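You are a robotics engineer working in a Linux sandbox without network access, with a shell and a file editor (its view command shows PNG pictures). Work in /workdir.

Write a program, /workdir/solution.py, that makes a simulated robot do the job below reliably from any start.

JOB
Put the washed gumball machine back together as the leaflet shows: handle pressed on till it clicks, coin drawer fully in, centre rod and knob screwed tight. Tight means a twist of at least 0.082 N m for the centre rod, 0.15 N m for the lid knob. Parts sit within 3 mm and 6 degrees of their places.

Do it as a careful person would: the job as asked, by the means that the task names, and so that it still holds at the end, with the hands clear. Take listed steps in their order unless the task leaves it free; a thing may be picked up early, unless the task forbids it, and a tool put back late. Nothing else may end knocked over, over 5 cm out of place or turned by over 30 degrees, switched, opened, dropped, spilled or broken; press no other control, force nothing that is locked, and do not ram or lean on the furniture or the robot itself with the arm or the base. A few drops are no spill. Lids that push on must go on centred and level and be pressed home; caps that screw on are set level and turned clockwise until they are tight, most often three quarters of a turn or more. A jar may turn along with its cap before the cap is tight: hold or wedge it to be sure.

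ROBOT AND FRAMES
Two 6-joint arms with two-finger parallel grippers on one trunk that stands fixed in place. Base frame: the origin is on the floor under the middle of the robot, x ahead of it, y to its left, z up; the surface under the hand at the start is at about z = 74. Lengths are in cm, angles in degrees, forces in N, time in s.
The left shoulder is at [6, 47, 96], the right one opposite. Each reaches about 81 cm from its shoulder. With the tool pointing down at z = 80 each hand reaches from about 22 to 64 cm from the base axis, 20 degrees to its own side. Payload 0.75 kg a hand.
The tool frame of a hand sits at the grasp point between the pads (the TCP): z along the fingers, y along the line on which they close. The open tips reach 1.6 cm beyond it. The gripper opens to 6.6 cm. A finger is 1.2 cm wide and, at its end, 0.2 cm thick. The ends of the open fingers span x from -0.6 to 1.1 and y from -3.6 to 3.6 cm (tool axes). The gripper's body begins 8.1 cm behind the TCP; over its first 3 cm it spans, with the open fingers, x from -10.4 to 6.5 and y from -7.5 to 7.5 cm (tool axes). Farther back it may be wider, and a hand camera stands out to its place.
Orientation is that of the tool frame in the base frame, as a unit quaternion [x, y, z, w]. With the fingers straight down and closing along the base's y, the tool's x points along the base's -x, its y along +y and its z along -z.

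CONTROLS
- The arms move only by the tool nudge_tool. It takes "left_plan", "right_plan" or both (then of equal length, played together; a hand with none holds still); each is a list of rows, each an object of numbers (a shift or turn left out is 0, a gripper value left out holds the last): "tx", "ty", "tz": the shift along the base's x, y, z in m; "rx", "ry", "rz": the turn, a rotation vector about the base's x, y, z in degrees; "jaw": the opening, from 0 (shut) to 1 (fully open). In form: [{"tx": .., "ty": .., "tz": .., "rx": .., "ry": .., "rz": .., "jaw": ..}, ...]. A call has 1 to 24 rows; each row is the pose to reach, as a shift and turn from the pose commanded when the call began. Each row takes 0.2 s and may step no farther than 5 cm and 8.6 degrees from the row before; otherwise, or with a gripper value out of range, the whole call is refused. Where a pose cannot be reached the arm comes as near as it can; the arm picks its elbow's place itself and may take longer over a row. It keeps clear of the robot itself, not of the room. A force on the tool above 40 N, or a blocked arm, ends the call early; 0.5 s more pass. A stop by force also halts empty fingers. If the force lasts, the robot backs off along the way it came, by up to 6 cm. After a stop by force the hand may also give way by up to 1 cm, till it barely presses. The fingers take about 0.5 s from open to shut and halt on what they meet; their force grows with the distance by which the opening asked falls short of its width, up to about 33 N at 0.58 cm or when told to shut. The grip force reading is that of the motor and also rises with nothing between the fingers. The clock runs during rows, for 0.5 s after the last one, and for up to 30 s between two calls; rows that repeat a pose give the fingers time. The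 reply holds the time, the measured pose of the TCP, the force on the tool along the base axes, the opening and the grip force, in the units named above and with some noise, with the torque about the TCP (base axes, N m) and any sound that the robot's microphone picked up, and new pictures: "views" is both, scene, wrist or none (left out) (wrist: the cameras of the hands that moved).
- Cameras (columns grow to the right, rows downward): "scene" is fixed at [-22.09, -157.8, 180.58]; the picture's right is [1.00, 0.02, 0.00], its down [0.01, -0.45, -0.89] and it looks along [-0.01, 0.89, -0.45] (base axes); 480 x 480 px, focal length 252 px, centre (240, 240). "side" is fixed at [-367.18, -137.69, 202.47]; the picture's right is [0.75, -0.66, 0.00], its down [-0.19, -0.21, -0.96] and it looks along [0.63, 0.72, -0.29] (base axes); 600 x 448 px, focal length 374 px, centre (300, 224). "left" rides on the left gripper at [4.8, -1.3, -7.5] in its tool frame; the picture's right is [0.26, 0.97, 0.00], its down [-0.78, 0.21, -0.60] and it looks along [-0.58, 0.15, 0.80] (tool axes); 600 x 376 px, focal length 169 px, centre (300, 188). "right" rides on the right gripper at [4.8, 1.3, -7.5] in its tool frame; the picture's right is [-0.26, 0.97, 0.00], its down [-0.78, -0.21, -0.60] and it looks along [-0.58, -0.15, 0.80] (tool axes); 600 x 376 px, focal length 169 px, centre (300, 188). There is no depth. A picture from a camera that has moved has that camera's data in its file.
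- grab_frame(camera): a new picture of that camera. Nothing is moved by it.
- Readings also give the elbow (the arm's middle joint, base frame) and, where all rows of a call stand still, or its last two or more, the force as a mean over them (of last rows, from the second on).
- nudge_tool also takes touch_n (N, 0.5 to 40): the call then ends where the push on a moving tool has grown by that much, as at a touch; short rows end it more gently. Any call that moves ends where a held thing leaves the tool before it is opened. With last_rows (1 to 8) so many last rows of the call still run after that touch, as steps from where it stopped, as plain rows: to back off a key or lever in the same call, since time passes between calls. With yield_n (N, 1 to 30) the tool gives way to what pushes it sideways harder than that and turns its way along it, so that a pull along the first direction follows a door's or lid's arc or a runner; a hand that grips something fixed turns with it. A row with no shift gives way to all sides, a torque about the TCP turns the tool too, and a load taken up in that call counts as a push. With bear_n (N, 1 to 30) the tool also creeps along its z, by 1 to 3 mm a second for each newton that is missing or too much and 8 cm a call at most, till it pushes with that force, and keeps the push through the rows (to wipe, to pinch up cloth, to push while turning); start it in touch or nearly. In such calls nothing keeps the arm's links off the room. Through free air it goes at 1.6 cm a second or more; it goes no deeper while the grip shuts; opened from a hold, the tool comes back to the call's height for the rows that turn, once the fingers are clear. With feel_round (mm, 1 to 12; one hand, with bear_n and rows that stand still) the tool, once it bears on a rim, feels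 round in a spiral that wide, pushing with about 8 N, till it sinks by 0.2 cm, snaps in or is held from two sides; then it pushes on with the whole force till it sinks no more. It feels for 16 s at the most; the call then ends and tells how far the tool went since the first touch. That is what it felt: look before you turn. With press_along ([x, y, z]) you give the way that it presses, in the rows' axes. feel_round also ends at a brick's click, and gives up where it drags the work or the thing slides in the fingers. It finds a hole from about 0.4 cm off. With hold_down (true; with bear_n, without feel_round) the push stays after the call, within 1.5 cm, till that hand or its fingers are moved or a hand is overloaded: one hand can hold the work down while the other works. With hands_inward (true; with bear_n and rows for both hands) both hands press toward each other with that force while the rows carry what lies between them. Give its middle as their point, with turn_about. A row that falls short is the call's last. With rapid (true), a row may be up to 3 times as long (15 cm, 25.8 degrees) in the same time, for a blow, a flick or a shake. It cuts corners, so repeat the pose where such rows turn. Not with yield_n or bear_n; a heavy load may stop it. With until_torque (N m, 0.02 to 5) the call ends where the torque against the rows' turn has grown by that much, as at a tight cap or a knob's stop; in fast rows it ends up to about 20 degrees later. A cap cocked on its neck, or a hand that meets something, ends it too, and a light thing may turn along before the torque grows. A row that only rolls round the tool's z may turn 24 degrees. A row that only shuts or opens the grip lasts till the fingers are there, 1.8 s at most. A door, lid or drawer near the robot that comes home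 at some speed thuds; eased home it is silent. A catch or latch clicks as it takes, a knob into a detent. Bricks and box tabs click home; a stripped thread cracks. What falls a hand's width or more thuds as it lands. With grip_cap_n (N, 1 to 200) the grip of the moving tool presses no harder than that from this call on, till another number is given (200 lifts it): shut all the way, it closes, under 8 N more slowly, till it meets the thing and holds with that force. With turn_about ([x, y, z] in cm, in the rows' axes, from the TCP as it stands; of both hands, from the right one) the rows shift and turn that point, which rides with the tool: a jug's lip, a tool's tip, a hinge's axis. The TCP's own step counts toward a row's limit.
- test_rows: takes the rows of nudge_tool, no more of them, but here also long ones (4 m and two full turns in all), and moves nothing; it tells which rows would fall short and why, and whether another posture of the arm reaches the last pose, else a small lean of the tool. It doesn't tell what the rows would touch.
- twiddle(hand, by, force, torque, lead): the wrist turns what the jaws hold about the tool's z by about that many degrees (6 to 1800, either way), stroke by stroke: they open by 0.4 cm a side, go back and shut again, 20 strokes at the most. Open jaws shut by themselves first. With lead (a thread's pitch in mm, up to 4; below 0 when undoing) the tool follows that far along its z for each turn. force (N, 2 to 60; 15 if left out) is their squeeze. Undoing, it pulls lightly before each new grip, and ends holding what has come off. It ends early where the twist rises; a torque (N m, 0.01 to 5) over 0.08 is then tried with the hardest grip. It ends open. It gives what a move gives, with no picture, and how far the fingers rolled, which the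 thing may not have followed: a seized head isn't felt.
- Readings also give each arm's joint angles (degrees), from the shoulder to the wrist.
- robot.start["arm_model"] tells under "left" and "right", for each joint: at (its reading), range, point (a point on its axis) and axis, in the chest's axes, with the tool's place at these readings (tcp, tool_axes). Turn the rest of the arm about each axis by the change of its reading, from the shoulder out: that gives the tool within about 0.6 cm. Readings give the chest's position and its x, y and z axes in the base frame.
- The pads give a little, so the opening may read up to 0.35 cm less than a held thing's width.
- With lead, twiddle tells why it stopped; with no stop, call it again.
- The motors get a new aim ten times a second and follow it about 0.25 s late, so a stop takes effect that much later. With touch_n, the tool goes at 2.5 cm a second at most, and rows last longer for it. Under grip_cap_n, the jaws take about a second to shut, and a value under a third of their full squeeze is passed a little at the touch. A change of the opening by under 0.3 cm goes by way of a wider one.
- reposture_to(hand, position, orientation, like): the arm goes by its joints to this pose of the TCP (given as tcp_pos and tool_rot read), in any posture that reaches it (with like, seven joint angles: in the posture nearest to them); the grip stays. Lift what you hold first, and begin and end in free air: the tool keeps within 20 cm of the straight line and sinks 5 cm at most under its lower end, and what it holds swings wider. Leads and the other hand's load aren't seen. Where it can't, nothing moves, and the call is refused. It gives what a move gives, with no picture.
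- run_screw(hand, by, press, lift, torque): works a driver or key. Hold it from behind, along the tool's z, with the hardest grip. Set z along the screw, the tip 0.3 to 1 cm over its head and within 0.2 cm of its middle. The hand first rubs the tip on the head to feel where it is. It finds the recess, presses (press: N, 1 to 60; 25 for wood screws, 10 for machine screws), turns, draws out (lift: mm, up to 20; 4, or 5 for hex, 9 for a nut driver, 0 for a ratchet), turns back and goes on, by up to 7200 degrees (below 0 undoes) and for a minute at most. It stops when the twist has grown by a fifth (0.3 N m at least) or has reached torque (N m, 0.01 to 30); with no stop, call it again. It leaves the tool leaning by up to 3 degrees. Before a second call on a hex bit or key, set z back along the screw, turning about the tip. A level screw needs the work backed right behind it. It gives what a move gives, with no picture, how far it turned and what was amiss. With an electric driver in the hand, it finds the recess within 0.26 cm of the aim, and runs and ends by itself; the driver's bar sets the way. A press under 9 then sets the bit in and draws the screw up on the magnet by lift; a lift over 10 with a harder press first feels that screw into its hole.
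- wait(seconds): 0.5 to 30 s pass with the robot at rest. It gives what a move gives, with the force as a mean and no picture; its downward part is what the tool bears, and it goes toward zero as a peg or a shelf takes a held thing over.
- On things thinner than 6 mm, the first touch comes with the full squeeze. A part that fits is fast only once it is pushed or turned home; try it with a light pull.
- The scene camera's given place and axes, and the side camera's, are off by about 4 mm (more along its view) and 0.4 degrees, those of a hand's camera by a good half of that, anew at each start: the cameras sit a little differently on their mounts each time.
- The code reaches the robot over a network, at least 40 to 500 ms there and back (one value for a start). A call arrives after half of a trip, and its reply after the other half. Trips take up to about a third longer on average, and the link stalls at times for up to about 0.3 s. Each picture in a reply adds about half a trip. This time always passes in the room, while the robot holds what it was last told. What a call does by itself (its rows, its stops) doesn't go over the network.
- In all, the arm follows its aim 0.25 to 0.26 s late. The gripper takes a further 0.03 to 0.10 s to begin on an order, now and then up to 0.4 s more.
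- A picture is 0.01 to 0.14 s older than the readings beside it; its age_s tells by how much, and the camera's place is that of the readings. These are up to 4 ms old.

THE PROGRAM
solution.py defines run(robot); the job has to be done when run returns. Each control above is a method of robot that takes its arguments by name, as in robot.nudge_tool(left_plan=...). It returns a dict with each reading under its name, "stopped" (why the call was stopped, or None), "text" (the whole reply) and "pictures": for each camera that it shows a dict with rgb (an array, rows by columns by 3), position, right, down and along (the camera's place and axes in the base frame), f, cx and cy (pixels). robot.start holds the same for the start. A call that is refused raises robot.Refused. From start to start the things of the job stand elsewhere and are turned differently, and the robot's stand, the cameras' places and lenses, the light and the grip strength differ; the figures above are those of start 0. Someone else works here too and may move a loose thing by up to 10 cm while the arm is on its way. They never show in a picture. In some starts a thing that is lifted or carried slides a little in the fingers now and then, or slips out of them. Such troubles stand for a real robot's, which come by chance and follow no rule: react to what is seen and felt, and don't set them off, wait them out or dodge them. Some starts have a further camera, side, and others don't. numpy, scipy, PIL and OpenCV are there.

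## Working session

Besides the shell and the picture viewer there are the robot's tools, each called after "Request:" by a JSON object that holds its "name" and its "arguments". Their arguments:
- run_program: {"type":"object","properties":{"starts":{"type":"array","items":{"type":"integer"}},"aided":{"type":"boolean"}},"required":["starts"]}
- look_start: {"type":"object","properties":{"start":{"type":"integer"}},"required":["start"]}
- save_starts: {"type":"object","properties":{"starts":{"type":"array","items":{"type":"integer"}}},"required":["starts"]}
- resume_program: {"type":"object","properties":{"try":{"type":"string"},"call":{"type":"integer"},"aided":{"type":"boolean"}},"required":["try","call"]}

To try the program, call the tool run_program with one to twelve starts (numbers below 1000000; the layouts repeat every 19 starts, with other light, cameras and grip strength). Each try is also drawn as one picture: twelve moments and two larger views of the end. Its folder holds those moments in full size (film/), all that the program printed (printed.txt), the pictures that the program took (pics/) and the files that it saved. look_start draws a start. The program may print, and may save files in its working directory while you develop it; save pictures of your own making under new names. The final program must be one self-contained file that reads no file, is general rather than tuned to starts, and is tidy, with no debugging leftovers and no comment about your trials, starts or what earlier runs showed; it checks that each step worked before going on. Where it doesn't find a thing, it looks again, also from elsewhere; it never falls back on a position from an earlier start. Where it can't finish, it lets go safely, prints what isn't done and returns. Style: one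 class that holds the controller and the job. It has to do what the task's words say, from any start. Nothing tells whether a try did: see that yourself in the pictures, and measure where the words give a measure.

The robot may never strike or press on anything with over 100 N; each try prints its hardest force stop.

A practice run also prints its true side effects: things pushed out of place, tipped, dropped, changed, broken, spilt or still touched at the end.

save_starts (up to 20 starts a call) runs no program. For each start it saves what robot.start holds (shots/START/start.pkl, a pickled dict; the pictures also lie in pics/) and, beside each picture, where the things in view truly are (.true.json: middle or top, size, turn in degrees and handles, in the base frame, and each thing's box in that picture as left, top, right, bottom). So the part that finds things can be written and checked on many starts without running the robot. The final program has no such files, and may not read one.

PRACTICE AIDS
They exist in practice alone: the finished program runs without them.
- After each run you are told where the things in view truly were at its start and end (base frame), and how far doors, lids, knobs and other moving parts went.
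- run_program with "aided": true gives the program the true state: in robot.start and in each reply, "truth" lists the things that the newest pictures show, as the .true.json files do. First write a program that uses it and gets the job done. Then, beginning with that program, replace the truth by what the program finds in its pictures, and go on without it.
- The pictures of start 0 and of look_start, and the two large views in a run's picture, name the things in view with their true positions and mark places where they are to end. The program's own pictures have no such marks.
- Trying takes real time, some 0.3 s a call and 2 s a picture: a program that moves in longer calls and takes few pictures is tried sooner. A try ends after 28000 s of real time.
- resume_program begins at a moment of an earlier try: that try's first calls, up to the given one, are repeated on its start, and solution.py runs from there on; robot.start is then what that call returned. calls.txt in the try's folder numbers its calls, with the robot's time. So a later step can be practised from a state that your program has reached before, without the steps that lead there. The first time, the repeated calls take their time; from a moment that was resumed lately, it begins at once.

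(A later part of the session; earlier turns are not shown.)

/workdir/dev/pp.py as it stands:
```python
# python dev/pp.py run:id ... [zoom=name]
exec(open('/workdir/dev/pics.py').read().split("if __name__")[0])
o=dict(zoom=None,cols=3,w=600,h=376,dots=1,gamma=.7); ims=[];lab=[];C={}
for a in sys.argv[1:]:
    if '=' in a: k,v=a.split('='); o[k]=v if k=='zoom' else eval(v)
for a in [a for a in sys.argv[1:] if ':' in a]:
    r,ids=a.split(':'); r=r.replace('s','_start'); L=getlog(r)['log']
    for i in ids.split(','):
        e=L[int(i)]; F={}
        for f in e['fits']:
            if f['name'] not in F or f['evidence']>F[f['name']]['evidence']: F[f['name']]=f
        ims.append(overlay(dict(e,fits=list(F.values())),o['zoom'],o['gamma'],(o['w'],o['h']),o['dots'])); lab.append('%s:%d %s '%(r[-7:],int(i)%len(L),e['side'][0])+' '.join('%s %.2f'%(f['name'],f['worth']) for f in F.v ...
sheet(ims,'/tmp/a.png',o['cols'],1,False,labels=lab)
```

Request:
{"name": "run_program", "arguments": {"starts": [57,58,59,60,61,62,63,64,65,66], "aided": true}}

```text
start 57: the program ran to its end; ended at 1762 s after 753 calls; force stops 0; side effects: none; picture: runs/034_start57/film.png
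truly, at the start (base frame, cm): gumball machine body middle [43.9, -4.8, 78.5], turned -8.0 degrees; coin drawer middle [36.2, -29.2, 75.3], turned -167.0 degrees; gumball chute middle [62.3, 0.1, 75.7], turned 102.0 degrees; coin plate middle [45.8, -16.7, 74.8], turned -74.0 degrees; dispensing wheel middle [36.5, 14.1, 75.0], turned -152.0 degrees; baffle plate middle [61.0, -30.3, 74.7], turned 98.0 degrees; globe ring middle [58.9, 29.9, 74.8], turned 136.0 degrees; gumball globe middle [55.9, 14.1, 79.0], turned 1.0 degrees; globe lid middle [37.7, 40.3, 75.1], turned 162.0 degrees; turning handle middle [62.7, -18.0, 75.2], turned 129.0 degrees; centre rod middle [47.3, -26.9, 81.9], turned -68.0 degrees; rod rest middle [47.3, -26.9, 75.5], turned -68.0 degrees
truly, at the end (base frame, cm): gumball machine body middle [33.7, -4.6, 78.5], turned 57.0 degrees; coin drawer middle [35.5, -1.2, 75.9], turned 57.0 degrees; gumball chute middle [39.3, -8.3, 76.3], turned 57.0 degrees; coin plate middle [38.7, -7.9, 80.4], turned 57.0 degrees; dispensing wheel middle [33.4, -4.4, 81.2], turned -63.0 degrees; baffle plate middle [33.4, -4.4, 82.9], turned 57.0 degrees; globe ring middle [33.4, -4.3, 83.4], turned 73.0 degrees; gumball globe middle [33.4, -4.3, 88.3], turned 179.0 degrees; globe lid middle [33.4, -4.4, 93.7], turned -138.0 degrees; turning handle middle [39.6, -8.5, 79.5], turned 57.0 degrees; centre rod middle [33.4, -4.4, 88.6], turned 27.0 degrees; lid knob middle [33.4, -4.4, 95.8], turned -78.0 degrees; folded teal t-shirt middle [42.1, 64.0, 77.1], turned -89.0 degrees

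start 58: the program ran to its end; ended at 1652 s after 700 calls; force stops 0; side effects: none; picture: runs/034_start58/film.png
truly, at the start (base frame, cm): gumball machine body middle [40.5, 5.6, 78.5], turned -139.0 degrees; coin drawer middle [43.8, -11.2, 75.3], turned -169.0 degrees; gumball chute middle [55.4, 6.7, 75.7], turned 26.0 degrees; coin plate middle [29.6, -19.0, 74.8], turned 173.0 degrees; dispensing wheel middle [30.7, 28.6, 75.0], turned 9.0 degrees; baffle plate middle [52.1, -28.1, 74.7], turned 128.0 degrees; globe ring middle [59.6, 44.6, 74.8], turned -105.0 degrees; gumball globe middle [60.3, 19.7, 79.0], turned -74.0 degrees; globe lid middle [44.7, 28.4, 75.1], turned -75.0 degrees; turning handle middle [36.1, -14.9, 75.2], turned 62.0 degrees; centre rod middle [62.7, -7.6, 81.9], turned -98.0 degrees; lid knob middle [35.2, -34.6, 74.9], turned 117.0 degrees; rod rest middle [62.7, -7.6, 75.5], turned -98.0 degrees
truly, at the end (base frame, cm): gumball machine body middle [34.1, -3.9, 78.5], turned 22.0 degrees; coin drawer middle [38.1, -1.7, 75.9], turned 22.0 degrees; gumball chute middle [36.7, -10.0, 76.3], turned 23.0 degrees; coin plate middle [36.5, -9.4, 80.4], turned 22.0 degrees; dispensing wheel middle [34.0, -3.5, 81.2], turned 143.0 degrees; baffle plate middle [34.0, -3.6, 82.9], turned 23.0 degrees; globe ring middle [34.0, -3.4, 83.4], turned -180.0 degrees; gumball globe middle [34.0, -3.4, 88.3], turned -110.0 degrees; globe lid middle [34.0, -3.4, 93.7], turned 178.0 degrees; turning handle middle [36.9, -10.4, 79.5], turned -158.0 degrees; centre rod middle [34.0, -3.5, 88.6], turned -22.0 degrees; lid knob middle [34.0, -3.5, 95.8], turned -65.0 degrees
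T1294 the lid slipped out of the fingers

start 59: the program ran to its end; ended at 3179 s after 1387 calls; force stops 0; side effects: none; picture: runs/034_start59/film.png
truly, at the start (base frame, cm): gumball machine body middle [52.5, -7.6, 78.5], turned 176.0 degrees; coin drawer middle [34.9, -23.4, 75.3], turned -155.0 degrees; gumball chute middle [42.8, 4.5, 75.7], turned 168.0 degrees; coin plate middle [51.6, -34.2, 74.8], turned -101.0 degrees; dispensing wheel middle [38.4, 18.4, 75.0], turned -48.0 degrees; baffle plate middle [65.7, -37.3, 74.7], turned -76.0 degrees; globe ring middle [70.0, 36.7, 74.8], turned -174.0 degrees; gumball globe middle [57.0, 18.3, 79.0], turned 69.0 degrees; globe lid middle [47.9, 40.5, 75.1], turned 68.0 degrees; turning handle middle [44.8, 9.3, 75.2], turned -10.0 degrees; centre rod middle [53.4, -20.3, 81.9], turned -102.0 degrees; lid knob middle [37.5, -5.5, 74.9], turned -42.0 degrees; rod rest middle [53.4, -20.3, 75.5], turned -102.0 degrees
truly, at the end (base frame, cm): gumball machine body middle [34.9, -3.9, 78.5], turned -112.0 degrees; coin drawer middle [33.8, -7.7, 75.9], turned -112.0 degrees; gumball chute middle [28.8, -1.4, 76.3], turned -112.0 degrees; coin plate middle [29.4, -1.7, 80.4], turned -112.0 degrees; dispensing wheel middle [35.3, -4.1, 81.2], turned -112.0 degrees; baffle plate middle [35.3, -4.2, 82.9], turned 67.0 degrees; globe ring middle [35.4, -4.3, 83.6], turned 132.0 degrees; gumball globe middle [35.3, -4.1, 88.5], turned 40.0 degrees; globe lid middle [35.2, -4.0, 94.0], turned -98.0 degrees; turning handle middle [28.4, -1.3, 79.5], turned -112.0 degrees; centre rod middle [35.3, -4.1, 88.6], turned 63.0 degrees; folded teal t-shirt middle [42.1, 64.0, 77.1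], turned -89.0 degrees
T472 the coin plate is not where it was
T1227 the globe ring is not in its place
T1913 the lid knob slipped out of the fingers
T2006 the lid knob is not where it was
T2222 the lid knob is not on its thread
T2306 the lid knob slipped out of the fingers
T2501 the lid knob does not stand up
T2954 the lid knob is not on its thread
T3149 the lid knob is out of reach
T3163 the lid knob is out of reach
Not done: lid knob

start 60: the program ran to its end; ended at 1723 s after 775 calls; force stops 0; side effects: none; picture: runs/034_start60/film.png
truly, at the start (base frame, cm): gumball machine body middle [58.3, -2.9, 78.5], turned 112.0 degrees; coin drawer middle [28.8, -11.1, 75.3], turned -115.0 degrees; gumball chute middle [45.0, 11.5, 75.7], turned -28.0 degrees; coin plate middle [28.5, 6.0, 74.8], turned 90.0 degrees; dispensing wheel middle [33.1, 16.6, 75.0], turned 86.0 degrees; baffle plate middle [49.2, -32.0, 74.7], turned 53.0 degrees; globe ring middle [60.1, 39.3, 74.8], turned 108.0 degrees; gumball globe middle [58.5, 16.1, 79.0], turned 136.0 degrees; globe lid middle [35.2, 34.7, 75.1], turned -46.0 degrees; turning handle middle [37.1, -13.6, 75.2], turned -69.0 degrees; centre rod middle [47.2, -18.8, 81.9], turned -100.0 degrees; lid knob middle [34.3, -26.8, 74.9], turned -132.0 degrees; rod rest middle [47.2, -18.8, 75.5], turned -100.0 degrees
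truly, at the end (base frame, cm): gumball machine body middle [31.7, -7.1, 78.5], turned 151.0 degrees; coin plate middle [34.6, -1.9, 80.4], turned 151.0 degrees; dispensing wheel middle [31.5, -7.5, 81.2], turned 151.0 degrees; baffle plate middle [31.6, -7.4, 82.9], turned -29.0 degrees; globe ring middle [31.5, -7.4, 83.4], turned 78.0 degrees; gumball globe middle [31.4, -7.4, 88.3], turned 109.0 degrees; globe lid middle [31.4, -7.4, 93.7], turned 161.0 degrees; turning handle middle [35.1, -1.0, 79.5], turned -29.0 degrees; centre rod middle [31.5, -7.4, 88.6], turned 83.0 degrees; lid knob middle [31.5, -7.4, 95.8], turned -20.0 degrees
T925 the baffle plate lies askew

start 61: the program ran to its end; ended at 1690 s after 775 calls; force stops 0; side effects: none; picture: runs/034_start61/film.png
truly, at the start (base frame, cm): gumball machine body middle [27.2, 0.5, 78.5], turned -161.0 degrees; coin drawer middle [33.1, 16.5, 75.3], turned 70.0 degrees; gumball chute middle [44.2, 41.3, 75.7], turned 118.0 degrees; coin plate middle [34.4, -26.1, 74.8], turned 55.0 degrees; dispensing wheel middle [38.9, 55.2, 75.0], turned -83.0 degrees; baffle plate middle [52.8, -27.8, 74.7], turned 163.0 degrees; globe ring middle [65.7, 36.8, 74.8], turned -76.0 degrees; gumball globe middle [48.2, 23.5, 79.0], turned 57.0 degrees; globe lid middle [30.5, 38.3, 75.1], turned -163.0 degrees; turning handle middle [42.7, 2.9, 75.2], turned 167.0 degrees; centre rod middle [40.3, -16.9, 81.9], turned -69.0 degrees; lid knob middle [47.6, -16.9, 74.9], turned -110.0 degrees; rod rest middle [40.3, -16.9, 75.5], turned -69.0 degrees
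truly, at the end (base frame, cm): gumball machine body middle [26.8, 4.6, 78.5], turned 25.0 degrees; coin plate middle [29.4, -0.8, 80.4], turned 25.0 degrees; globe ring middle [26.7, 5.0, 83.4], turned -131.0 degrees; gumball globe middle [26.6, 5.0, 88.3], turned 45.0 degrees; globe lid middle [26.6, 5.1, 93.7], turned -78.0 degrees; turning handle middle [29.8, -1.8, 79.5], turned 25.0 degrees; lid knob middle [26.6, 4.9, 95.8], turned -121.0 degrees
T230 the globe is not where it was

start 62: the program ran to its end; ended at 1559 s after 689 calls; force stops 0; side effects: none; picture: runs/034_start62/film.png
truly, at the start (base frame, cm): gumball machine body middle [45.8, -15.0, 78.5], turned -55.0 degrees; coin drawer middle [40.5, -33.9, 75.3], turned -99.0 degrees; gumball chute middle [60.3, 17.6, 75.7], turned 134.0 degrees; coin plate middle [33.2, -20.6, 74.8], turned 99.0 degrees; dispensing wheel middle [42.2, 6.5, 75.0], turned -4.0 degrees; baffle plate middle [69.2, -45.0, 74.7], turned 177.0 degrees; globe ring middle [51.3, 34.2, 74.8], turned 179.0 degrees; gumball globe middle [57.5, 5.9, 79.0], turned 173.0 degrees; globe lid middle [36.5, 20.6, 75.1], turned -120.0 degrees; turning handle middle [39.0, -43.3, 75.2], turned -104.0 degrees; centre rod middle [66.4, -22.1, 81.9], turned -74.0 degrees
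truly, at the end (base frame, cm): gumball machine body middle [34.4, -8.0, 78.5], turned 23.0 degrees; coin drawer middle [37.8, -6.0, 75.9], turned 23.0 degrees; gumball chute middle [37.1, -14.0, 76.3], turned 24.0 degrees; coin plate middle [36.8, -13.5, 80.4], turned 23.0 degrees; dispensing wheel middle [34.2, -7.6, 81.2], turned 24.0 degrees; baffle plate middle [34.2, -7.6, 82.9], turned -157.0 degrees; globe ring middle [34.2, -7.6, 83.4], turned 63.0 degrees; gumball globe middle [34.1, -7.5, 88.3], turned 135.0 degrees; globe lid middle [34.1, -7.5, 93.7], turned 102.0 degrees; turning handle middle [37.2, -14.4, 79.5], turned 23.0 degrees; centre rod middle [34.2, -7.6, 88.6], turned 37.0 degrees; lid knob middle [34.2, -7.6, 95.8], turned 159.0 degrees; folded teal t-shirt middle [42.1, 54.0, 77.1], turned -89.0 degrees; folded teal t-shirt middle [42.0, 53.2, 75.0], turned -91.0 degrees

start 63: the program ran to its end; ended at 1409 s after 718 calls; force stops 0; side effects: none; picture: runs/034_start63/film.png
truly, at the start (base frame, cm): gumball machine body middle [47.1, -11.0, 78.5], turned -65.0 degrees; coin drawer middle [69.5, -30.7, 75.3], turned -117.0 degrees; gumball chute middle [34.0, -12.7, 75.7], turned -85.0 degrees; coin plate middle [60.4, -19.3, 74.8], turned -10.0 degrees; dispensing wheel middle [38.8, 7.0, 75.0], turned -7.0 degrees; baffle plate middle [43.2, -42.2, 74.7], turned 164.0 degrees; globe ring middle [55.4, 32.0, 74.8], turned -165.0 degrees; gumball globe middle [61.3, 13.0, 79.0], turned 155.0 degrees; globe lid middle [36.9, 26.1, 75.1], turned -109.0 degrees; turning handle middle [46.7, -28.3, 75.2], turned -150.0 degrees; centre rod middle [55.3, -28.4, 81.9], turned -77.0 degrees; lid knob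 middle [38.0, -25.4, 74.9], turned 124.0 degrees
truly, at the end (base frame, cm): gumball machine body middle [33.3, -8.6, 78.5], turned -108.0 degrees; coin drawer middle [32.4, -12.4, 75.9], turned -109.0 degrees; coin plate middle [27.6, -6.7, 80.4], turned -108.0 degrees; dispensing wheel middle [33.8, -8.8, 81.2], turned -108.0 degrees; baffle plate middle [33.7, -8.8, 82.9], turned 71.0 degrees; globe ring middle [33.7, -8.7, 83.4], turned 107.0 degrees; gumball globe middle [33.7, -8.7, 88.3], turned 101.0 degrees; globe lid middle [33.7, -8.7, 93.7], turned -35.0 degrees; centre rod middle [33.7, -8.7, 88.6], turned -17.0 degrees; lid knob middle [33.7, -8.7, 95.8], turned -168.0 degrees; folded teal t-shirt middle [42.1, 54.0, 77.1], turned -89.0 degrees; folded teal t-shirt middle [42.0, 53.2, 75.0], turned -91.0 degrees
T1039 the globe slipped out of the fingers

start 64: the program ran to its end; ended at 1610 s after 726 calls; force stops 2, the hardest at 40 N; side effects: none; picture: runs/034_start64/film.png
truly, at the start (base frame, cm): gumball machine body middle [64.7, -9.7, 78.5], turned 76.0 degrees; coin drawer middle [41.4, -18.8, 75.3], turned -89.0 degrees; gumball chute middle [46.7, -4.0, 75.7], turned 61.0 degrees; coin plate middle [38.2, 0.0, 74.8], turned 108.0 degrees; dispensing wheel middle [35.1, 15.4, 75.0], turned -178.0 degrees; baffle plate middle [69.3, -38.8, 74.7], turned 28.0 degrees; globe ring middle [61.9, 29.8, 74.8], turned -124.0 degrees; gumball globe middle [57.3, 9.2, 79.0], turned -166.0 degrees; globe lid middle [40.3, 31.4, 75.1], turned -34.0 degrees; turning handle middle [33.6, -19.0, 75.2], turned 156.0 degrees; centre rod middle [61.5, -22.5, 81.9], turned -75.0 degrees; lid knob middle [53.5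, -16.3, 74.9], turned 85.0 degrees
truly, at the end (base frame, cm): gumball machine body middle [33.8, -5.3, 78.5], turned -106.0 degrees; coin drawer middle [33.1, -9.2, 75.9], turned -107.0 degrees; coin plate middle [28.1, -3.6, 80.4], turned -106.0 degrees; dispensing wheel middle [34.2, -5.4, 81.2], turned -106.0 degrees; baffle plate middle [34.2, -5.4, 82.9], turned 74.0 degrees; globe ring middle [34.2, -5.5, 83.4], turned 162.0 degrees; gumball globe middle [34.2, -5.4, 88.3], turned 149.0 degrees; globe lid middle [34.2, -5.5, 93.7], turned -177.0 degrees; centre rod middle [34.2, -5.4, 88.6], turned 88.0 degrees; lid knob middle [34.2, -5.4, 95.8], turned 70.0 degrees; folded teal t-shirt middle [42.1, 59.0, 77.1], turned -89.0 degrees; folded teal t-shirt middle [42.0, 58.2, 75.0], turned -91.0 degrees

start 65: the program ran to its end; ended at 1360 s after 695 calls; force stops 1, the hardest at 40 N; side effects: none; picture: runs/034_start65/film.png
truly, at the start (base frame, cm): gumball machine body middle [52.4, -10.8, 78.5], turned -97.0 degrees; coin drawer middle [63.3, -29.6, 75.3], turned -69.0 degrees; gumball chute middle [37.6, 10.9, 75.7], turned -22.0 degrees; coin plate middle [38.3, -7.7, 74.8], turned 154.0 degrees; dispensing wheel middle [52.5, 10.5, 75.0], turned -81.0 degrees; baffle plate middle [57.5, -42.8, 74.7], turned 176.0 degrees; globe ring middle [59.5, 31.5, 74.8], turned -114.0 degrees; gumball globe middle [74.1, 12.0, 79.0], turned 180.0 degrees; globe lid middle [45.4, 23.0, 75.1], turned -82.0 degrees; turning handle middle [52.2, -31.2, 75.2], turned -173.0 degrees; centre rod middle [74.6, -20.4, 81.9], turned -68.0 degrees; lid knob middle [40.8, -44.7, 74.9], turned 115.0 degrees
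truly, at the end (base frame, cm): gumball machine body middle [38.6, -9.6, 78.5], turned -121.0 degrees; coin drawer middle [37.0, -13.1, 75.9], turned -121.0 degrees; coin plate middle [33.5, -6.5, 80.4], turned -121.0 degrees; dispensing wheel middle [39.0, -9.8, 81.2], turned -121.0 degrees; baffle plate middle [39.0, -9.7, 82.9], turned -121.0 degrees; globe ring middle [39.0, -9.8, 83.4], turned -136.0 degrees; gumball globe middle [39.0, -9.8, 88.3], turned 172.0 degrees; globe lid middle [39.1, -9.8, 93.7], turned 175.0 degrees; centre rod middle [39.0, -9.8, 88.6], turned 33.0 degrees; lid knob middle [39.0, -9.8, 95.8], turned -115.0 degrees; folded teal t-shirt middle [47.1, 59.0, 77.1], turned -89.0 degrees
T149 the coin drawer is not where it was

start 66: the program ran to its end; ended at 1531 s after 733 calls; force stops 0; side effects: none; picture: runs/034_start66/film.png
truly, at the start (base frame, cm): gumball machine body middle [51.8, -14.8, 78.5], turned 20.0 degrees; coin drawer middle [30.9, -14.7, 75.3], turned 174.0 degrees; gumball chute middle [36.0, 2.1, 75.7], turned -116.0 degrees; coin plate middle [39.5, -49.0, 74.8], turned -129.0 degrees; dispensing wheel middle [29.0, 13.2, 75.0], turned -31.0 degrees; baffle plate middle [27.5, -39.3, 74.7], turned 106.0 degrees; globe ring middle [57.0, 18.5, 74.8], turned -18.0 degrees; gumball globe middle [58.8, 0.9, 79.0], turned 92.0 degrees; globe lid middle [36.7, 27.5, 75.1], turned -97.0 degrees; turning handle middle [27.3, -0.1, 75.2], turned 73.0 degrees; centre rod middle [38.0, -22.3, 81.9], turned -85.0 degrees; lid knob middle [51.4, -34.1, 74.9], turned 64.0 degrees; rod rest middle [38.0, -22.3, 75.5], turned -85.0 degrees
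truly, at the end (base frame, cm): gumball machine body middle [34.1, -5.9, 78.5], turned -125.0 degrees; coin drawer middle [32.2, -9.3, 75.9], turned -125.0 degrees; gumball chute middle [28.6, -2.1, 76.3], turned -125.0 degrees; coin plate middle [29.1, -2.5, 80.4], turned -125.0 degrees; dispensing wheel middle [34.4, -6.1, 81.2], turned -4.0 degrees; baffle plate middle [34.4, -6.0, 82.9], turned -125.0 degrees; globe ring middle [34.3, -6.1, 83.4], turned -65.0 degrees; gumball globe middle [34.3, -6.2, 88.3], turned 47.0 degrees; globe lid middle [34.3, -6.2, 93.7], turned 117.0 degrees; turning handle middle [28.3, -1.9, 79.5], turned 55.0 degrees; centre rod middle [34.4, -6.1, 88.6], turned 167.0 degrees; lid knob middle [34.4, -6.1, 95.8], turned 35.0 degrees; folded teal t-shirt middle [32.1, 54.0, 77.1], turned -89.0 degrees; folded teal t-shirt middle [32.0, 53.2, 75.0], turned -91.0 degrees
```

```bash
cd /workdir; grep -v -E "head pan|   fit |examine" runs/034_start59/notes.txt | sed -n '/INSTALL baffle/,/INSTALL knob/p' | cut -c1-190 | head -120
```

```text
[818 c403 p105] INSTALL baffle
[818 c403 p105]   take baffle right lean 20.00 cost 1.13
[849 c417 p107]     gap 2.19 of 2.26
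[852 c419 p108]   fetched baffle hold [ 0.1   0.2  -0.22  0.38 -0.78  0.09]
[881 c434 p111]      offset enter [ 0.17 -0.09  0.67] [-0.2 -1.  -0.7] [3. 1. 0.]
[881 c434 p111]     stir
[886 c436 p112]      offset enter [-0.04  0.03  0.36] [ 0.4 -0.   1.2] [13. -3. -3.]
[886 c436 p112]      offset push_home [-0.04  0.03  0.36] [ 0.4 -0.   1.2] [13. -3. -3.]
[890 c438 p113]      offset push_home [-0.12  0.1   0.02] [ 0.7 -0.2 -0.1] [-1.  1.  2.]
[895 c442 p114]   inspected baffle [-0.11  0.06  0.02  0.77 -0.17 -0.14]
[895 c442 p114]       TRUE baffle in body [-0.22  0.05  8.9 ] yaw -180.00 tilt 0 body [34.2, -3.4, 78.5] -116.00 0
[895 c442 p114] DONE baffle
[895 c442 p114] INSTALL rod
[895 c442 p114]   take rod right lean 0.00 cost 0.62
[919 c454 p116]     gap 1.13 of 1.21
[922 c456 p117]   fetched rod hold [-0.2  -0.06  0.02 -0.26  1.25 -0.46]
[937 c466 p120]      offset enter [-0.03  0.01  1.54] [-0.   0.1  0.1] [-11.  -3.  -6.]
[956 c473 p120]     stroke True 297.80 z 18.96 gap 1.13
[987 c487 p121]     stroke True 299.69 z 18.70 gap 1.13
[1009 c495 p122]     stroke True 300.02 z 18.66 gap 1.13
[1033 c503 p123]     stroke True 299.72 z 18.50 gap 1.11
[1062 c515 p124]     stroke True 299.97 z 18.36 gap 1.13
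[1090 c526 p125]     stroke True 299.65 z 18.49 gap 1.09
[1110 c536 p126]   <nudge_tool> stopped in row 9 (right hand): the torque grew by the amount asked; the commanded pose is now the measured one
[1113 c536 p126]     stroke False 225.13 z 18.67 gap 1.12
[1114 c537 p126]     roll 0 {} True 0.21 gap 1.12 m -0.04
[1131 c549 p127]   <nudge_tool> stopped in row 7 (right hand): the torque grew by the amount asked; the commanded pose is now the measured one
[1134 c549 p127]     roll 25 {'until_torque': 0.14} False 5.27 gap 1.10 m -0.03
[1140 c554 p128]   inspected rod [-0.07  0.13  0.02  0.75  0.5  -0.76]
[1140 c554 p128]       TRUE rod in body [ 0.04 -0.04 14.6 ] yaw 175.00 tilt 0 body [34.5, -4.1, 78.5] -117.00 0
[1140 c554 p128] DONE rod
[1140 c554 p128] INSTALL ring
[1140 c554 p128]   take ring left lean 30.00 cost 2.45
[1169 c565 p130]     gap 0.36 of 0.45
[1172 c567 p131]   fetched ring hold [ 0.11  0.06  0.05 -0.76 -0.33  0.29]
[1198 c579 p135]      offset enter [ 0.01 -0.07  0.18] [-2.5 -0.4 -1.1] [-6.  8. -3.]
[1198 c579 p135]      offset push_home [ 0.01 -0.07  0.18] [-2.5 -0.4 -1.1] [-6.  8. -3.]
[1202 c581 p136]      offset push_home [ 0.25 -0.34  0.23] [-1.3 -1.1 -0.1] [-3.  5. -1.]
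[1206 c583 p137]      offset push_home [ 0.4  -0.47  0.26] [-2.2 -1.2 -0.1] [ 8. -9.  3.]
[1211 c585 p138]      offset push_home [ 0.55 -0.59  0.21] [-4.  -2.6 -0.6] [  9. -12.   3.]
[1227 c593 p141]   inspected ring None
[1227 c593 p141]       TRUE ring in body [0.66 0.72 9.7 ] yaw -94.00 tilt 5 body [34.5, -4.1, 78.5] -117.00 0
[1227 c593 p141]   gaps [2.32, 6.6]
[1227 c593 p141] TROUBLE the globe ring is not in its place lose < lose < install < install < persist
[1234 c596 p141] FIND ring
[1252 c602 p143]   inspected ring [ 0.18  0.07 -0.03  1.35 -0.85  7.96]
[1252 c602 p143]       TRUE ring in body [0.66 0.72 9.7 ] yaw -94.00 tilt 5 body [34.5, -4.1, 78.5] -117.00 0
[1252 c602 p143]   found [34.39 -4.84 82.56] -117.04
[1252 c602 p143]    truth ring [35.2, -5.2, 83.7] yaw 149.00 tilt 5 [82.2, 85.2]
[1252 c602 p143] INSTALL ring
[1252 c602 p143] DONE ring
[1252 c602 p143] INSTALL globe
[1252 c602 p143]   take globe left lean 30.00 cost 2.21
[1272 c610 p145]     gap 0.44 of 0.30
[1275 c612 p146]   fetched globe hold [-0.02 -0.91  0.35 -6.02  0.66  2.33]
[1315 c632 p150]      offset enter [-0.33 -0.12  1.02] [-1.3  1.   0.7] [0. 2. 1.]
[1315 c632 p150]     stir
[1322 c634 p151]      offset enter [-0.28 -0.17  1.03] [-1.9  0.7  0.3] [-5. -3.  5.]
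[1359 c655 p152]      offset enter [-0.25 -0.12  1.03] [-1.1  0.5  0.2] [ 1. -0.  1.]
[1359 c655 p152]     stir
[1365 c657 p153]      offset enter [-0.16 -0.14  1.09] [-1.7  0.3  0.4] [-5. -5.  3.]
[1400 c675 p154]      offset enter [-0.18  0.08  1.03] [0.3 0.4 0.3] [0. 0. 5.]
[1400 c675 p154]     stir
[1407 c677 p155]      offset enter [-0.12  0.08  1.01] [ 0.  -0.  -0.2] [3. 2. 1.]
[1441 c696 p156]      offset enter [-0.09  0.07  1.04] [-0.3  0.8  0. ] [ -8. -10.   7.]
[1441 c696 p156]     stir
[1448 c698 p157]      offset enter [-0.16 -0.06  1.02] [-1.4  0.4  0.5] [ 6.  5. -2.]
[1483 c718 p158]      offset enter [-0.54 -0.34  0.97] [-2.7  0.9 -0. ] [-8. -7.  5.]
[1483 c718 p158]     stir
[1490 c720 p159]      offset enter [-0.33 -0.11  1.03] [-1.2  1.8  0.3] [-5. -6.  4.]
[1528 c741 p160]      offset enter [ 0.05 -0.1   0.97] [-1.1  0.2  0.6] [-1. -1.  4.]
[1528 c741 p160]     stir
[1535 c743 p161]      offset enter [ 0.07 -0.16  0.99] [-1.5 -0.7  0.3] [-2. -4.  2.]
[1571 c762 p162]      offset enter [-0.53  0.9   1.11] [ 2.8  2.3 -0.7] [ 1. -1.  3.]
[1571 c762 p162]     stir
[1578 c764 p163]      offset enter [-0.91  0.19  1.1 ] [ 0.3  3.9 -0.1] [-9. -8.  6.]
[1596 c772 p164]      offset enter [-0.53 -0.37  0.99] [-2.5  1.3  0.1] [-4. -4.  1.]
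[1596 c772 p164]     stir
[1603 c774 p165]      offset enter [-0.43 -0.37  1.  ] [-2.6  1.6 -0.1] [ 9.  8. -4.]
[1639 c794 p166]      offset enter [0.03 0.59 1.03] [ 1.7  1.6 -0.4] [-4. -2.  4.]
[1639 c794 p166]     stir
[1646 c796 p167]      offset enter [-0.29  0.17  1.03] [0.2 1.3 0.1] [-3. -4.  3.]
[1680 c815 p168]      offset enter [-0.59 -0.39  0.93] [-4.1  1.   0.1] [-1. -2. -1.]
[1680 c815 p168]     stir
[1687 c817 p169]      offset enter [-0.47 -0.06  0.89] [-0.6  2.1 -0.7] [ 6.  4. -1.]
[1717 c835 p170]      offset enter [-0.04 -0.24  1.02] [-1.5 -0.   0.2] [7. 7. 0.]
[1717 c835 p170]     stir
[1725 c837 p171]      offset enter [-0.16 -0.22  1.03] [-2.  -0.8 -0.2] [-13. -11.   7.]
[1769 c861 p172]      offset enter [0.05 0.59 1.07] [ 2.1  0.9 -0.9] [-5. -8. 10.]
[1769 c861 p172]     stir
[1776 c863 p173]      offset enter [-0.19  0.26  0.99] [0.5 0.4 0. ] [-3. -4.  3.]
[1798 c874 p174]      offset enter [-0.6 -0.1  0.4] [-0.8 -0.3 -0.1] [-2. -2.  0.]
[1798 c874 p174]      offset push_home [-0.6 -0.1  0.4] [-0.8 -0.3 -0.1] [-2. -2.  0.]
[1802 c876 p175]      offset push_home [-0.43 -0.05  0.34] [-0.7  0.9  0. ] [-4. -1.  2.]
[1806 c878 p176]      offset push_home [-0.49 -0.06  0.3 ] [-0.6  1.8  0.2] [2. 3. 0.]
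[1810 c880 p177]      offset push_home [-0.55 -0.1   0.33] [-0.8  0.9  0.8] [-4. -4.  8.]
[1810 c880 p177]      offset push_home [-0.55 -0.1   0.33] [-0.8  0.9  0.8] [-4. -4.  8.]
[1818 c884 p178]   inspected globe [-0.13  0.12  0.12  0.7   1.27 -0.07]
[1818 c884 p178]       TRUE globe in body [ 0.13  0.   14.6 ] yaw 166.00 tilt 3 body [34.5, -4.1, 78.5] -117.00 0
[1818 c884 p178] DONE globe
[1818 c884 p178] INSTALL lid
[1818 c884 p178]   take lid left lean -25.00 cost 1.95
[1836 c892 p180]     gap 2.61 of 2.64
[1838 c894 p181]   fetched lid hold [-0.05 -0.07 -0.12  0.35  0.53 -0.09]
[1854 c902 p184]      offset enter [-0.06 -0.1   1.75] [-0.3  0.  -0.2] [ -5. -13.   2.]
[1868 c911 p185]      offset enter [0.02 0.04 0.42] [-1.1  0.3  0.1] [-0. -3. -0.]
[1868 c911 p185]      offset push_home [0.02 0.04 0.42] [-1.1  0.3  0.1] [-0. -3. -0.]
[1871 c913 p186]      offset push_home [-0.02  0.04  0.43] [-0.6  0.6  0.2] [ 1.  7. -3.]
[1874 c915 p187]      offset push_home [-0.08 -0.1   0.37] [-1.1  0.3  0.2] [ 5. 15. -1.]
[1878 c917 p188]      offset push_home [-0.06 -0.12  0.33] [-1.3  0.6  0.1] [1. 2. 6.]
[1878 c917 p188]      offset push_home [-0.06 -0.12  0.33] [-1.3  0.6  0.1] [1. 2. 6.]
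[1884 c921 p189]   inspected lid [-0.03 -0.    0.15 -1.69  2.08 -0.1 ]
[1884 c921 p189]       TRUE lid in body [-0.05 -0.09 20.  ] yaw -129.00 tilt 3 body [34.5, -4.1, 78.5] -117.00 0
[1884 c921 p189] DONE lid
[1884 c921 p189] INSTALL knob
```

```bash
cd /workdir && for s in 64 65; do echo == $s; grep -v -E "head pan|   fit |examine" runs/034_start$s/notes.txt | grep -B4 -A3 -i -E "force" | cut -c1-260; done; grep -h "real" runs/034_*/notes.txt
```

```text
== 64
[265 c94 p28]    truth chute [49.5, -26.6, 75.7] yaw 15.00 tilt 0 [74.0, 77.4]
[265 c94 p28] DRAG right [49.63 -5.96] 39.10 13.49
[265 c94 p28]   take body right lean 40.00 cost 13.49
[288 c106 p30]     gap 0.91 of 0.70
[304 c115 p34]   <nudge_tool> stopped in row 7 (right hand): the force on the tool passed its limit at 40 N ; the commanded pose is now the measured one
[314 c120 p35]   now [50.52 -7.3 ] 36.70
[314 c120 p35]    truth body [50.6, -7.2, 78.5] yaw 37.00 tilt 0 [74.0, 83.0]
[314 c120 p35] DRAG right [43.5 -3.5] -83.30 2.56
--
[1367 c621 p155]   take knob right lean 0.00 cost 1.68
[1395 c633 p157]     gap 2.49 of 2.56
[1398 c635 p158]   fetched knob hold [ 0.05  0.    0.13 -0.93 -1.2  -0.03]
[1425 c644 p160]     stroke True 304.84 z 23.04 gap 2.50
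[1427 c646 p160]   <nudge_tool> stopped in row 4 (right hand): the force on the tool passed its limit at 40 N ; the commanded pose is now the measured one
[1461 c659 p161]     stroke True 297.94 z 23.10 gap 2.51
[1489 c669 p162]     stroke True 299.88 z 23.05 gap 2.46
[1516 c678 p163]     stroke True 297.20 z 23.02 gap 2.51
== 65
[1153 c592 p148]   take knob right lean 0.00 cost 1.04
[1170 c600 p150]     gap 2.41 of 2.56
[1173 c602 p151]   fetched knob hold [-0.07 -0.02  0.08  0.14  0.8   0.05]
[1203 c613 p153]     stroke True 291.92 z 23.06 gap 2.40
[1204 c615 p153]   <nudge_tool> stopped in row 6 (right hand): the force on the tool passed its limit at 40 N ; the commanded pose is now the measured one
[1233 c628 p154]     stroke True 299.24 z 22.84 gap 2.46
[1260 c640 p155]     stroke True 298.19 z 23.02 gap 2.50
[1280 c648 p156]     stroke True 299.79 z 22.96 gap 2.48
[1761 c753 p178] real 1633.85 cpu 210.41
[1651 c700 p164] real 1613.22 cpu 183.17
[3178 c1387 p300] real 3152.63 cpu 628.67
[1722 c775 p183] real 1617.99 cpu 188.26
[1689 c775 p180] real 1621.05 cpu 198.59
[1559 c689 p165] real 1525.78 cpu 175.82
[1408 c718 p163] real 1484.88 cpu 200.41
[1609 c726 p168] real 1518.82 cpu 188.02
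[1360 c695 p161] real 1454.98 cpu 187.82
[1530 c733 p164] real 1550.88 cpu 193.18
```

```bash
cd /workdir && python dev/pp.py 034s59:135,138,139,140,141,142,143,149,150 cols=3 zoom=ring w=400 h=300 dots=1; grep -E "fit ring pic (139|14[0-3])" runs/034_start59/notes.txt | cut -c1-170 | awk '{ if ($9>0.3) print}' | head -40; sed -n '/^def ring_shape/,/^$/p;/^def body_shape/,/^$/p;/^def globe_shape/,/^$/p' src/c_parts.py; grep -n -A3 "^def convincing" src/*.py
```

```text
[1222 c591 p140]    fit ring pic 139 score 0.33 weight 286.40 share 0.67 off [ 0.22 -0.09  0.1  -1.13  1.8   0.28] sd [0.1 0.1 0.1 1.5 1.5 1.5]
[1227 c593 p141]    fit ring pic 140 score 0.34 weight 243.56 share 0.66 off [ 0.03 -0.06  0.07  0.88 -0.45 -0.12] sd [0.1 0.1 0.1 1.5 1.5 1.5]
[1227 c593 p141]    fit ring pic 140 score 0.36 weight 248.84 share 0.67 off [ 0.05 -0.01 -0.   -0.19  0.94  0.31] sd [0.1 0.1 0.1 1.5 1.5 1.5]
[1227 c593 p141]    fit ring pic 140 score 0.33 weight 254.22 share 0.68 off [-0.02  0.01 -0.02  1.39  0.25 -0.26] sd [0.1 0.1 0.1 1.5 1.5 1.5]
[1227 c593 p141]    fit ring pic 140 score 0.37 weight 250.89 share 0.67 off [ 0.05 -0.16  0.07 -0.48 -0.93 -0.13] sd [0.1 0.1 0.1 1.5 1.5 1.5]
[1227 c593 p141]    fit ring pic 140 score 0.35 weight 248.92 share 0.67 off [ 0.06  0.    0.04 -0.36 -0.65  0.08] sd [0.1 0.1 0.1 1.5 1.5 1.5]
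[1227 c593 p141]    fit ring pic 140 score 0.36 weight 251.97 share 0.66 off [-0.   -0.    0.1  -0.85 -0.09 -0.38] sd [0.1 0.1 0.1 1.5 1.5 1.5]
[1227 c593 p141]    fit ring pic 140 score 0.35 weight 239.42 share 0.66 off [-0.21  0.07 -0.   -1.11  0.25  0.34] sd [0.1 0.1 0.1 1.5 1.5 1.5]
[1247 c600 p142]    fit ring pic 141 score 0.32 weight 252.04 share 0.68 off [-0.1  -0.14 -0.18  1.09  1.19 -1.56] sd [ 0.1  0.1  0.1  1.5  1.5 25. ]
[1247 c600 p142]    fit ring pic 141 score 0.33 weight 250.33 share 0.67 off [ 0.3   0.23  0.06 -2.01  0.55 -7.53] sd [ 0.1  0.1  0.1  1.5  1.5 25. ]
[1247 c600 p142]    fit ring pic 141 score 0.33 weight 257.66 share 0.67 off [-0.05 -0.03 -0.04  0.42 -0.51 -4.  ] sd [ 0.1  0.1  0.1  1.5  1.5 25. ]
[1247 c600 p142]    fit ring pic 141 score 0.33 weight 247.21 share 0.67 off [  0.24   0.29   0.13  -0.09   0.64 -13.66] sd [ 0.1  0.1  0.1  1.5  1.5 25. ]
[1247 c600 p142]    fit ring pic 141 score 0.35 weight 243.18 share 0.65 off [ 0.29  0.26  0.06 -0.56  1.11  4.88] sd [ 0.1  0.1  0.1  1.5  1.5 25. ]
[1247 c600 p142]    fit ring pic 141 score 0.34 weight 258.12 share 0.66 off [ 0.02  0.01  0.09  1.47 -1.83  1.81] sd [ 0.1  0.1  0.1  1.5  1.5 25. ]
[1252 c602 p143]    fit ring pic 142 score 0.38 weight 275.97 share 0.68 off [ 0.18  0.07 -0.03  1.35 -0.85  7.96] sd [ 0.1  0.1  0.1  1.5  1.5 25. ]
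[1252 c602 p143]    fit ring pic 142 score 0.32 weight 278.09 share 0.68 off [ 0.15  0.1  -0.09  0.19  0.7  -0.81] sd [ 0.1  0.1  0.1  1.5  1.5 25. ]
[1252 c602 p143]    fit ring pic 142 score 0.31 weight 283.88 share 0.69 off [  0.     0.2   -0.1   -0.37   2.01 -10.22] sd [ 0.1  0.1  0.1  1.5  1.5 25. ]
[1252 c602 p143]    fit ring pic 142 score 0.35 weight 284.02 share 0.68 off [ 0.08  0.23 -0.1  -0.94  0.89 13.38] sd [ 0.1  0.1  0.1  1.5  1.5 25. ]
[1252 c602 p143]    fit ring pic 142 score 0.31 weight 272.34 share 0.67 off [ 0.12  0.03 -0.09  2.34 -0.69  3.09] sd [ 0.1  0.1  0.1  1.5  1.5 25. ]
[1252 c602 p143]    fit ring pic 142 score 0.33 weight 277.72 share 0.69 off [ 0.05  0.05 -0.03 -0.57 -0.2   4.74] sd [ 0.1  0.1  0.1  1.5  1.5 25. ]
[1252 c602 p143]    fit ring pic 142 score 0.33 weight 279.68 share 0.69 off [ 0.04  0.07 -0.06 -0.18  2.08  4.39] sd [ 0.1  0.1  0.1  1.5  1.5 25. ]
def body_shape():
    half, bore, floor, notch = 5.5, 4.8, 6.2, 0.95
    start = np.degrees(np.arcsin(notch / bore))
    rim = arc(bore, 9, start, 180 - start, pieces=12)
    inner = rim[:, :2]
    outer = inner * half / np.abs(inner).max(1)[:, None]
    outer[[0, 3, 9, 12]] = (half, notch), (half, half), (-half, half), (-half, notch)
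    cut = [(x, y, z) for x in (inner[0, 0], half) for y, z in ((-notch, 9), (-notch, 8.2), (notch, 8.2), (notch, 9))]
    wall = join(*[plain(prism([inner[i], outer[i], outer[i + 1], inner[i + 1]], floor, 9)) for i in range(12)],
                plain(box(bore, half, -notch, notch, floor, 8.2)), lines(rim), lines(cut[:4]), lines(cut[4:]),
                lines([cut[3], cut[7], (half, 5.1, 9)]), lines([cut[0], cut[4], (half, -5.1, 9)]),
                lines([(-5.1, half, 9), (5.1, half, 9)]))
    sides = box(-half, half, -half, half, 0, 9, side=0.44)[1][np.arange(12) % 3 != 1]
    front, flank = spin(X, 90), spin(Z, 90) @ spin(X, 90)
    return join(plain(box(-half, half, -half, half, 0, floor)), wall, placed(spin(Z, 180), wall), (NO_FACES, sides),
                lines(arc(bore - 0.02, floor)), lines(arc(1.12, floor + 0.02, centre=(0, -3), pieces=16)),
                lathe([(0.71, floor), (0.71, 8.2), (0.31, 8.2), (0.31, 8.19)], 10),
                placed(flank, join(rectangle(-4.02, 4.02, 3.84, 6.43, half, Z), rectangle(-2.1, 2.1, 0.6, 2.9, half, Z))),
                placed(front, rectangle(-1.3, 1.3, 1.18, 3.38, half, Z)),
                mirrored(2.6, 3.11, -6, -half, 0, 8.5), mirrored(2.1, 3.11, -6.3, -6, 0, 8.5),
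                box(-2.6, 2.6, -6.3, -half, 0, 0.5))

def ring_shape():
    return lathe([(4.7, 0), (4.7, 0.3), (5.5, 0.3), (5.5, 1.6), (4.95, 1.6), (4.95, 0.7), (4.2, 0.7), (4.2, 0.27)], 32)

def globe_shape():
    outer = np.array([(4.8, 0), (4.8, 1.07), (5.56, 2), (6.11, 3.2), (6.34, 4.4), (6.23, 5.6), (5.88, 6.8), (5.02, 7.9),
                      (3.99, 9.25), (3.99, 10)])
    inner = outer - (0.29, 0)
    shell, lining = lathe(np.r_[inner[:1], outer, inner[::-1], outer[:1]], crease=179)[1], lathe(inner)[1]
    return NO_FACES, np.r_[shell[shell[:, 12] != 0], lining[lining[:, 12] < 0]]

src/e_vision.py:142:def convincing(found):
src/e_vision.py-143-    return found.worth > 0.33 + 0.6 / np.sqrt(found.weight + 1)
src/e_vision.py-144-
src/e_vision.py-145-
```

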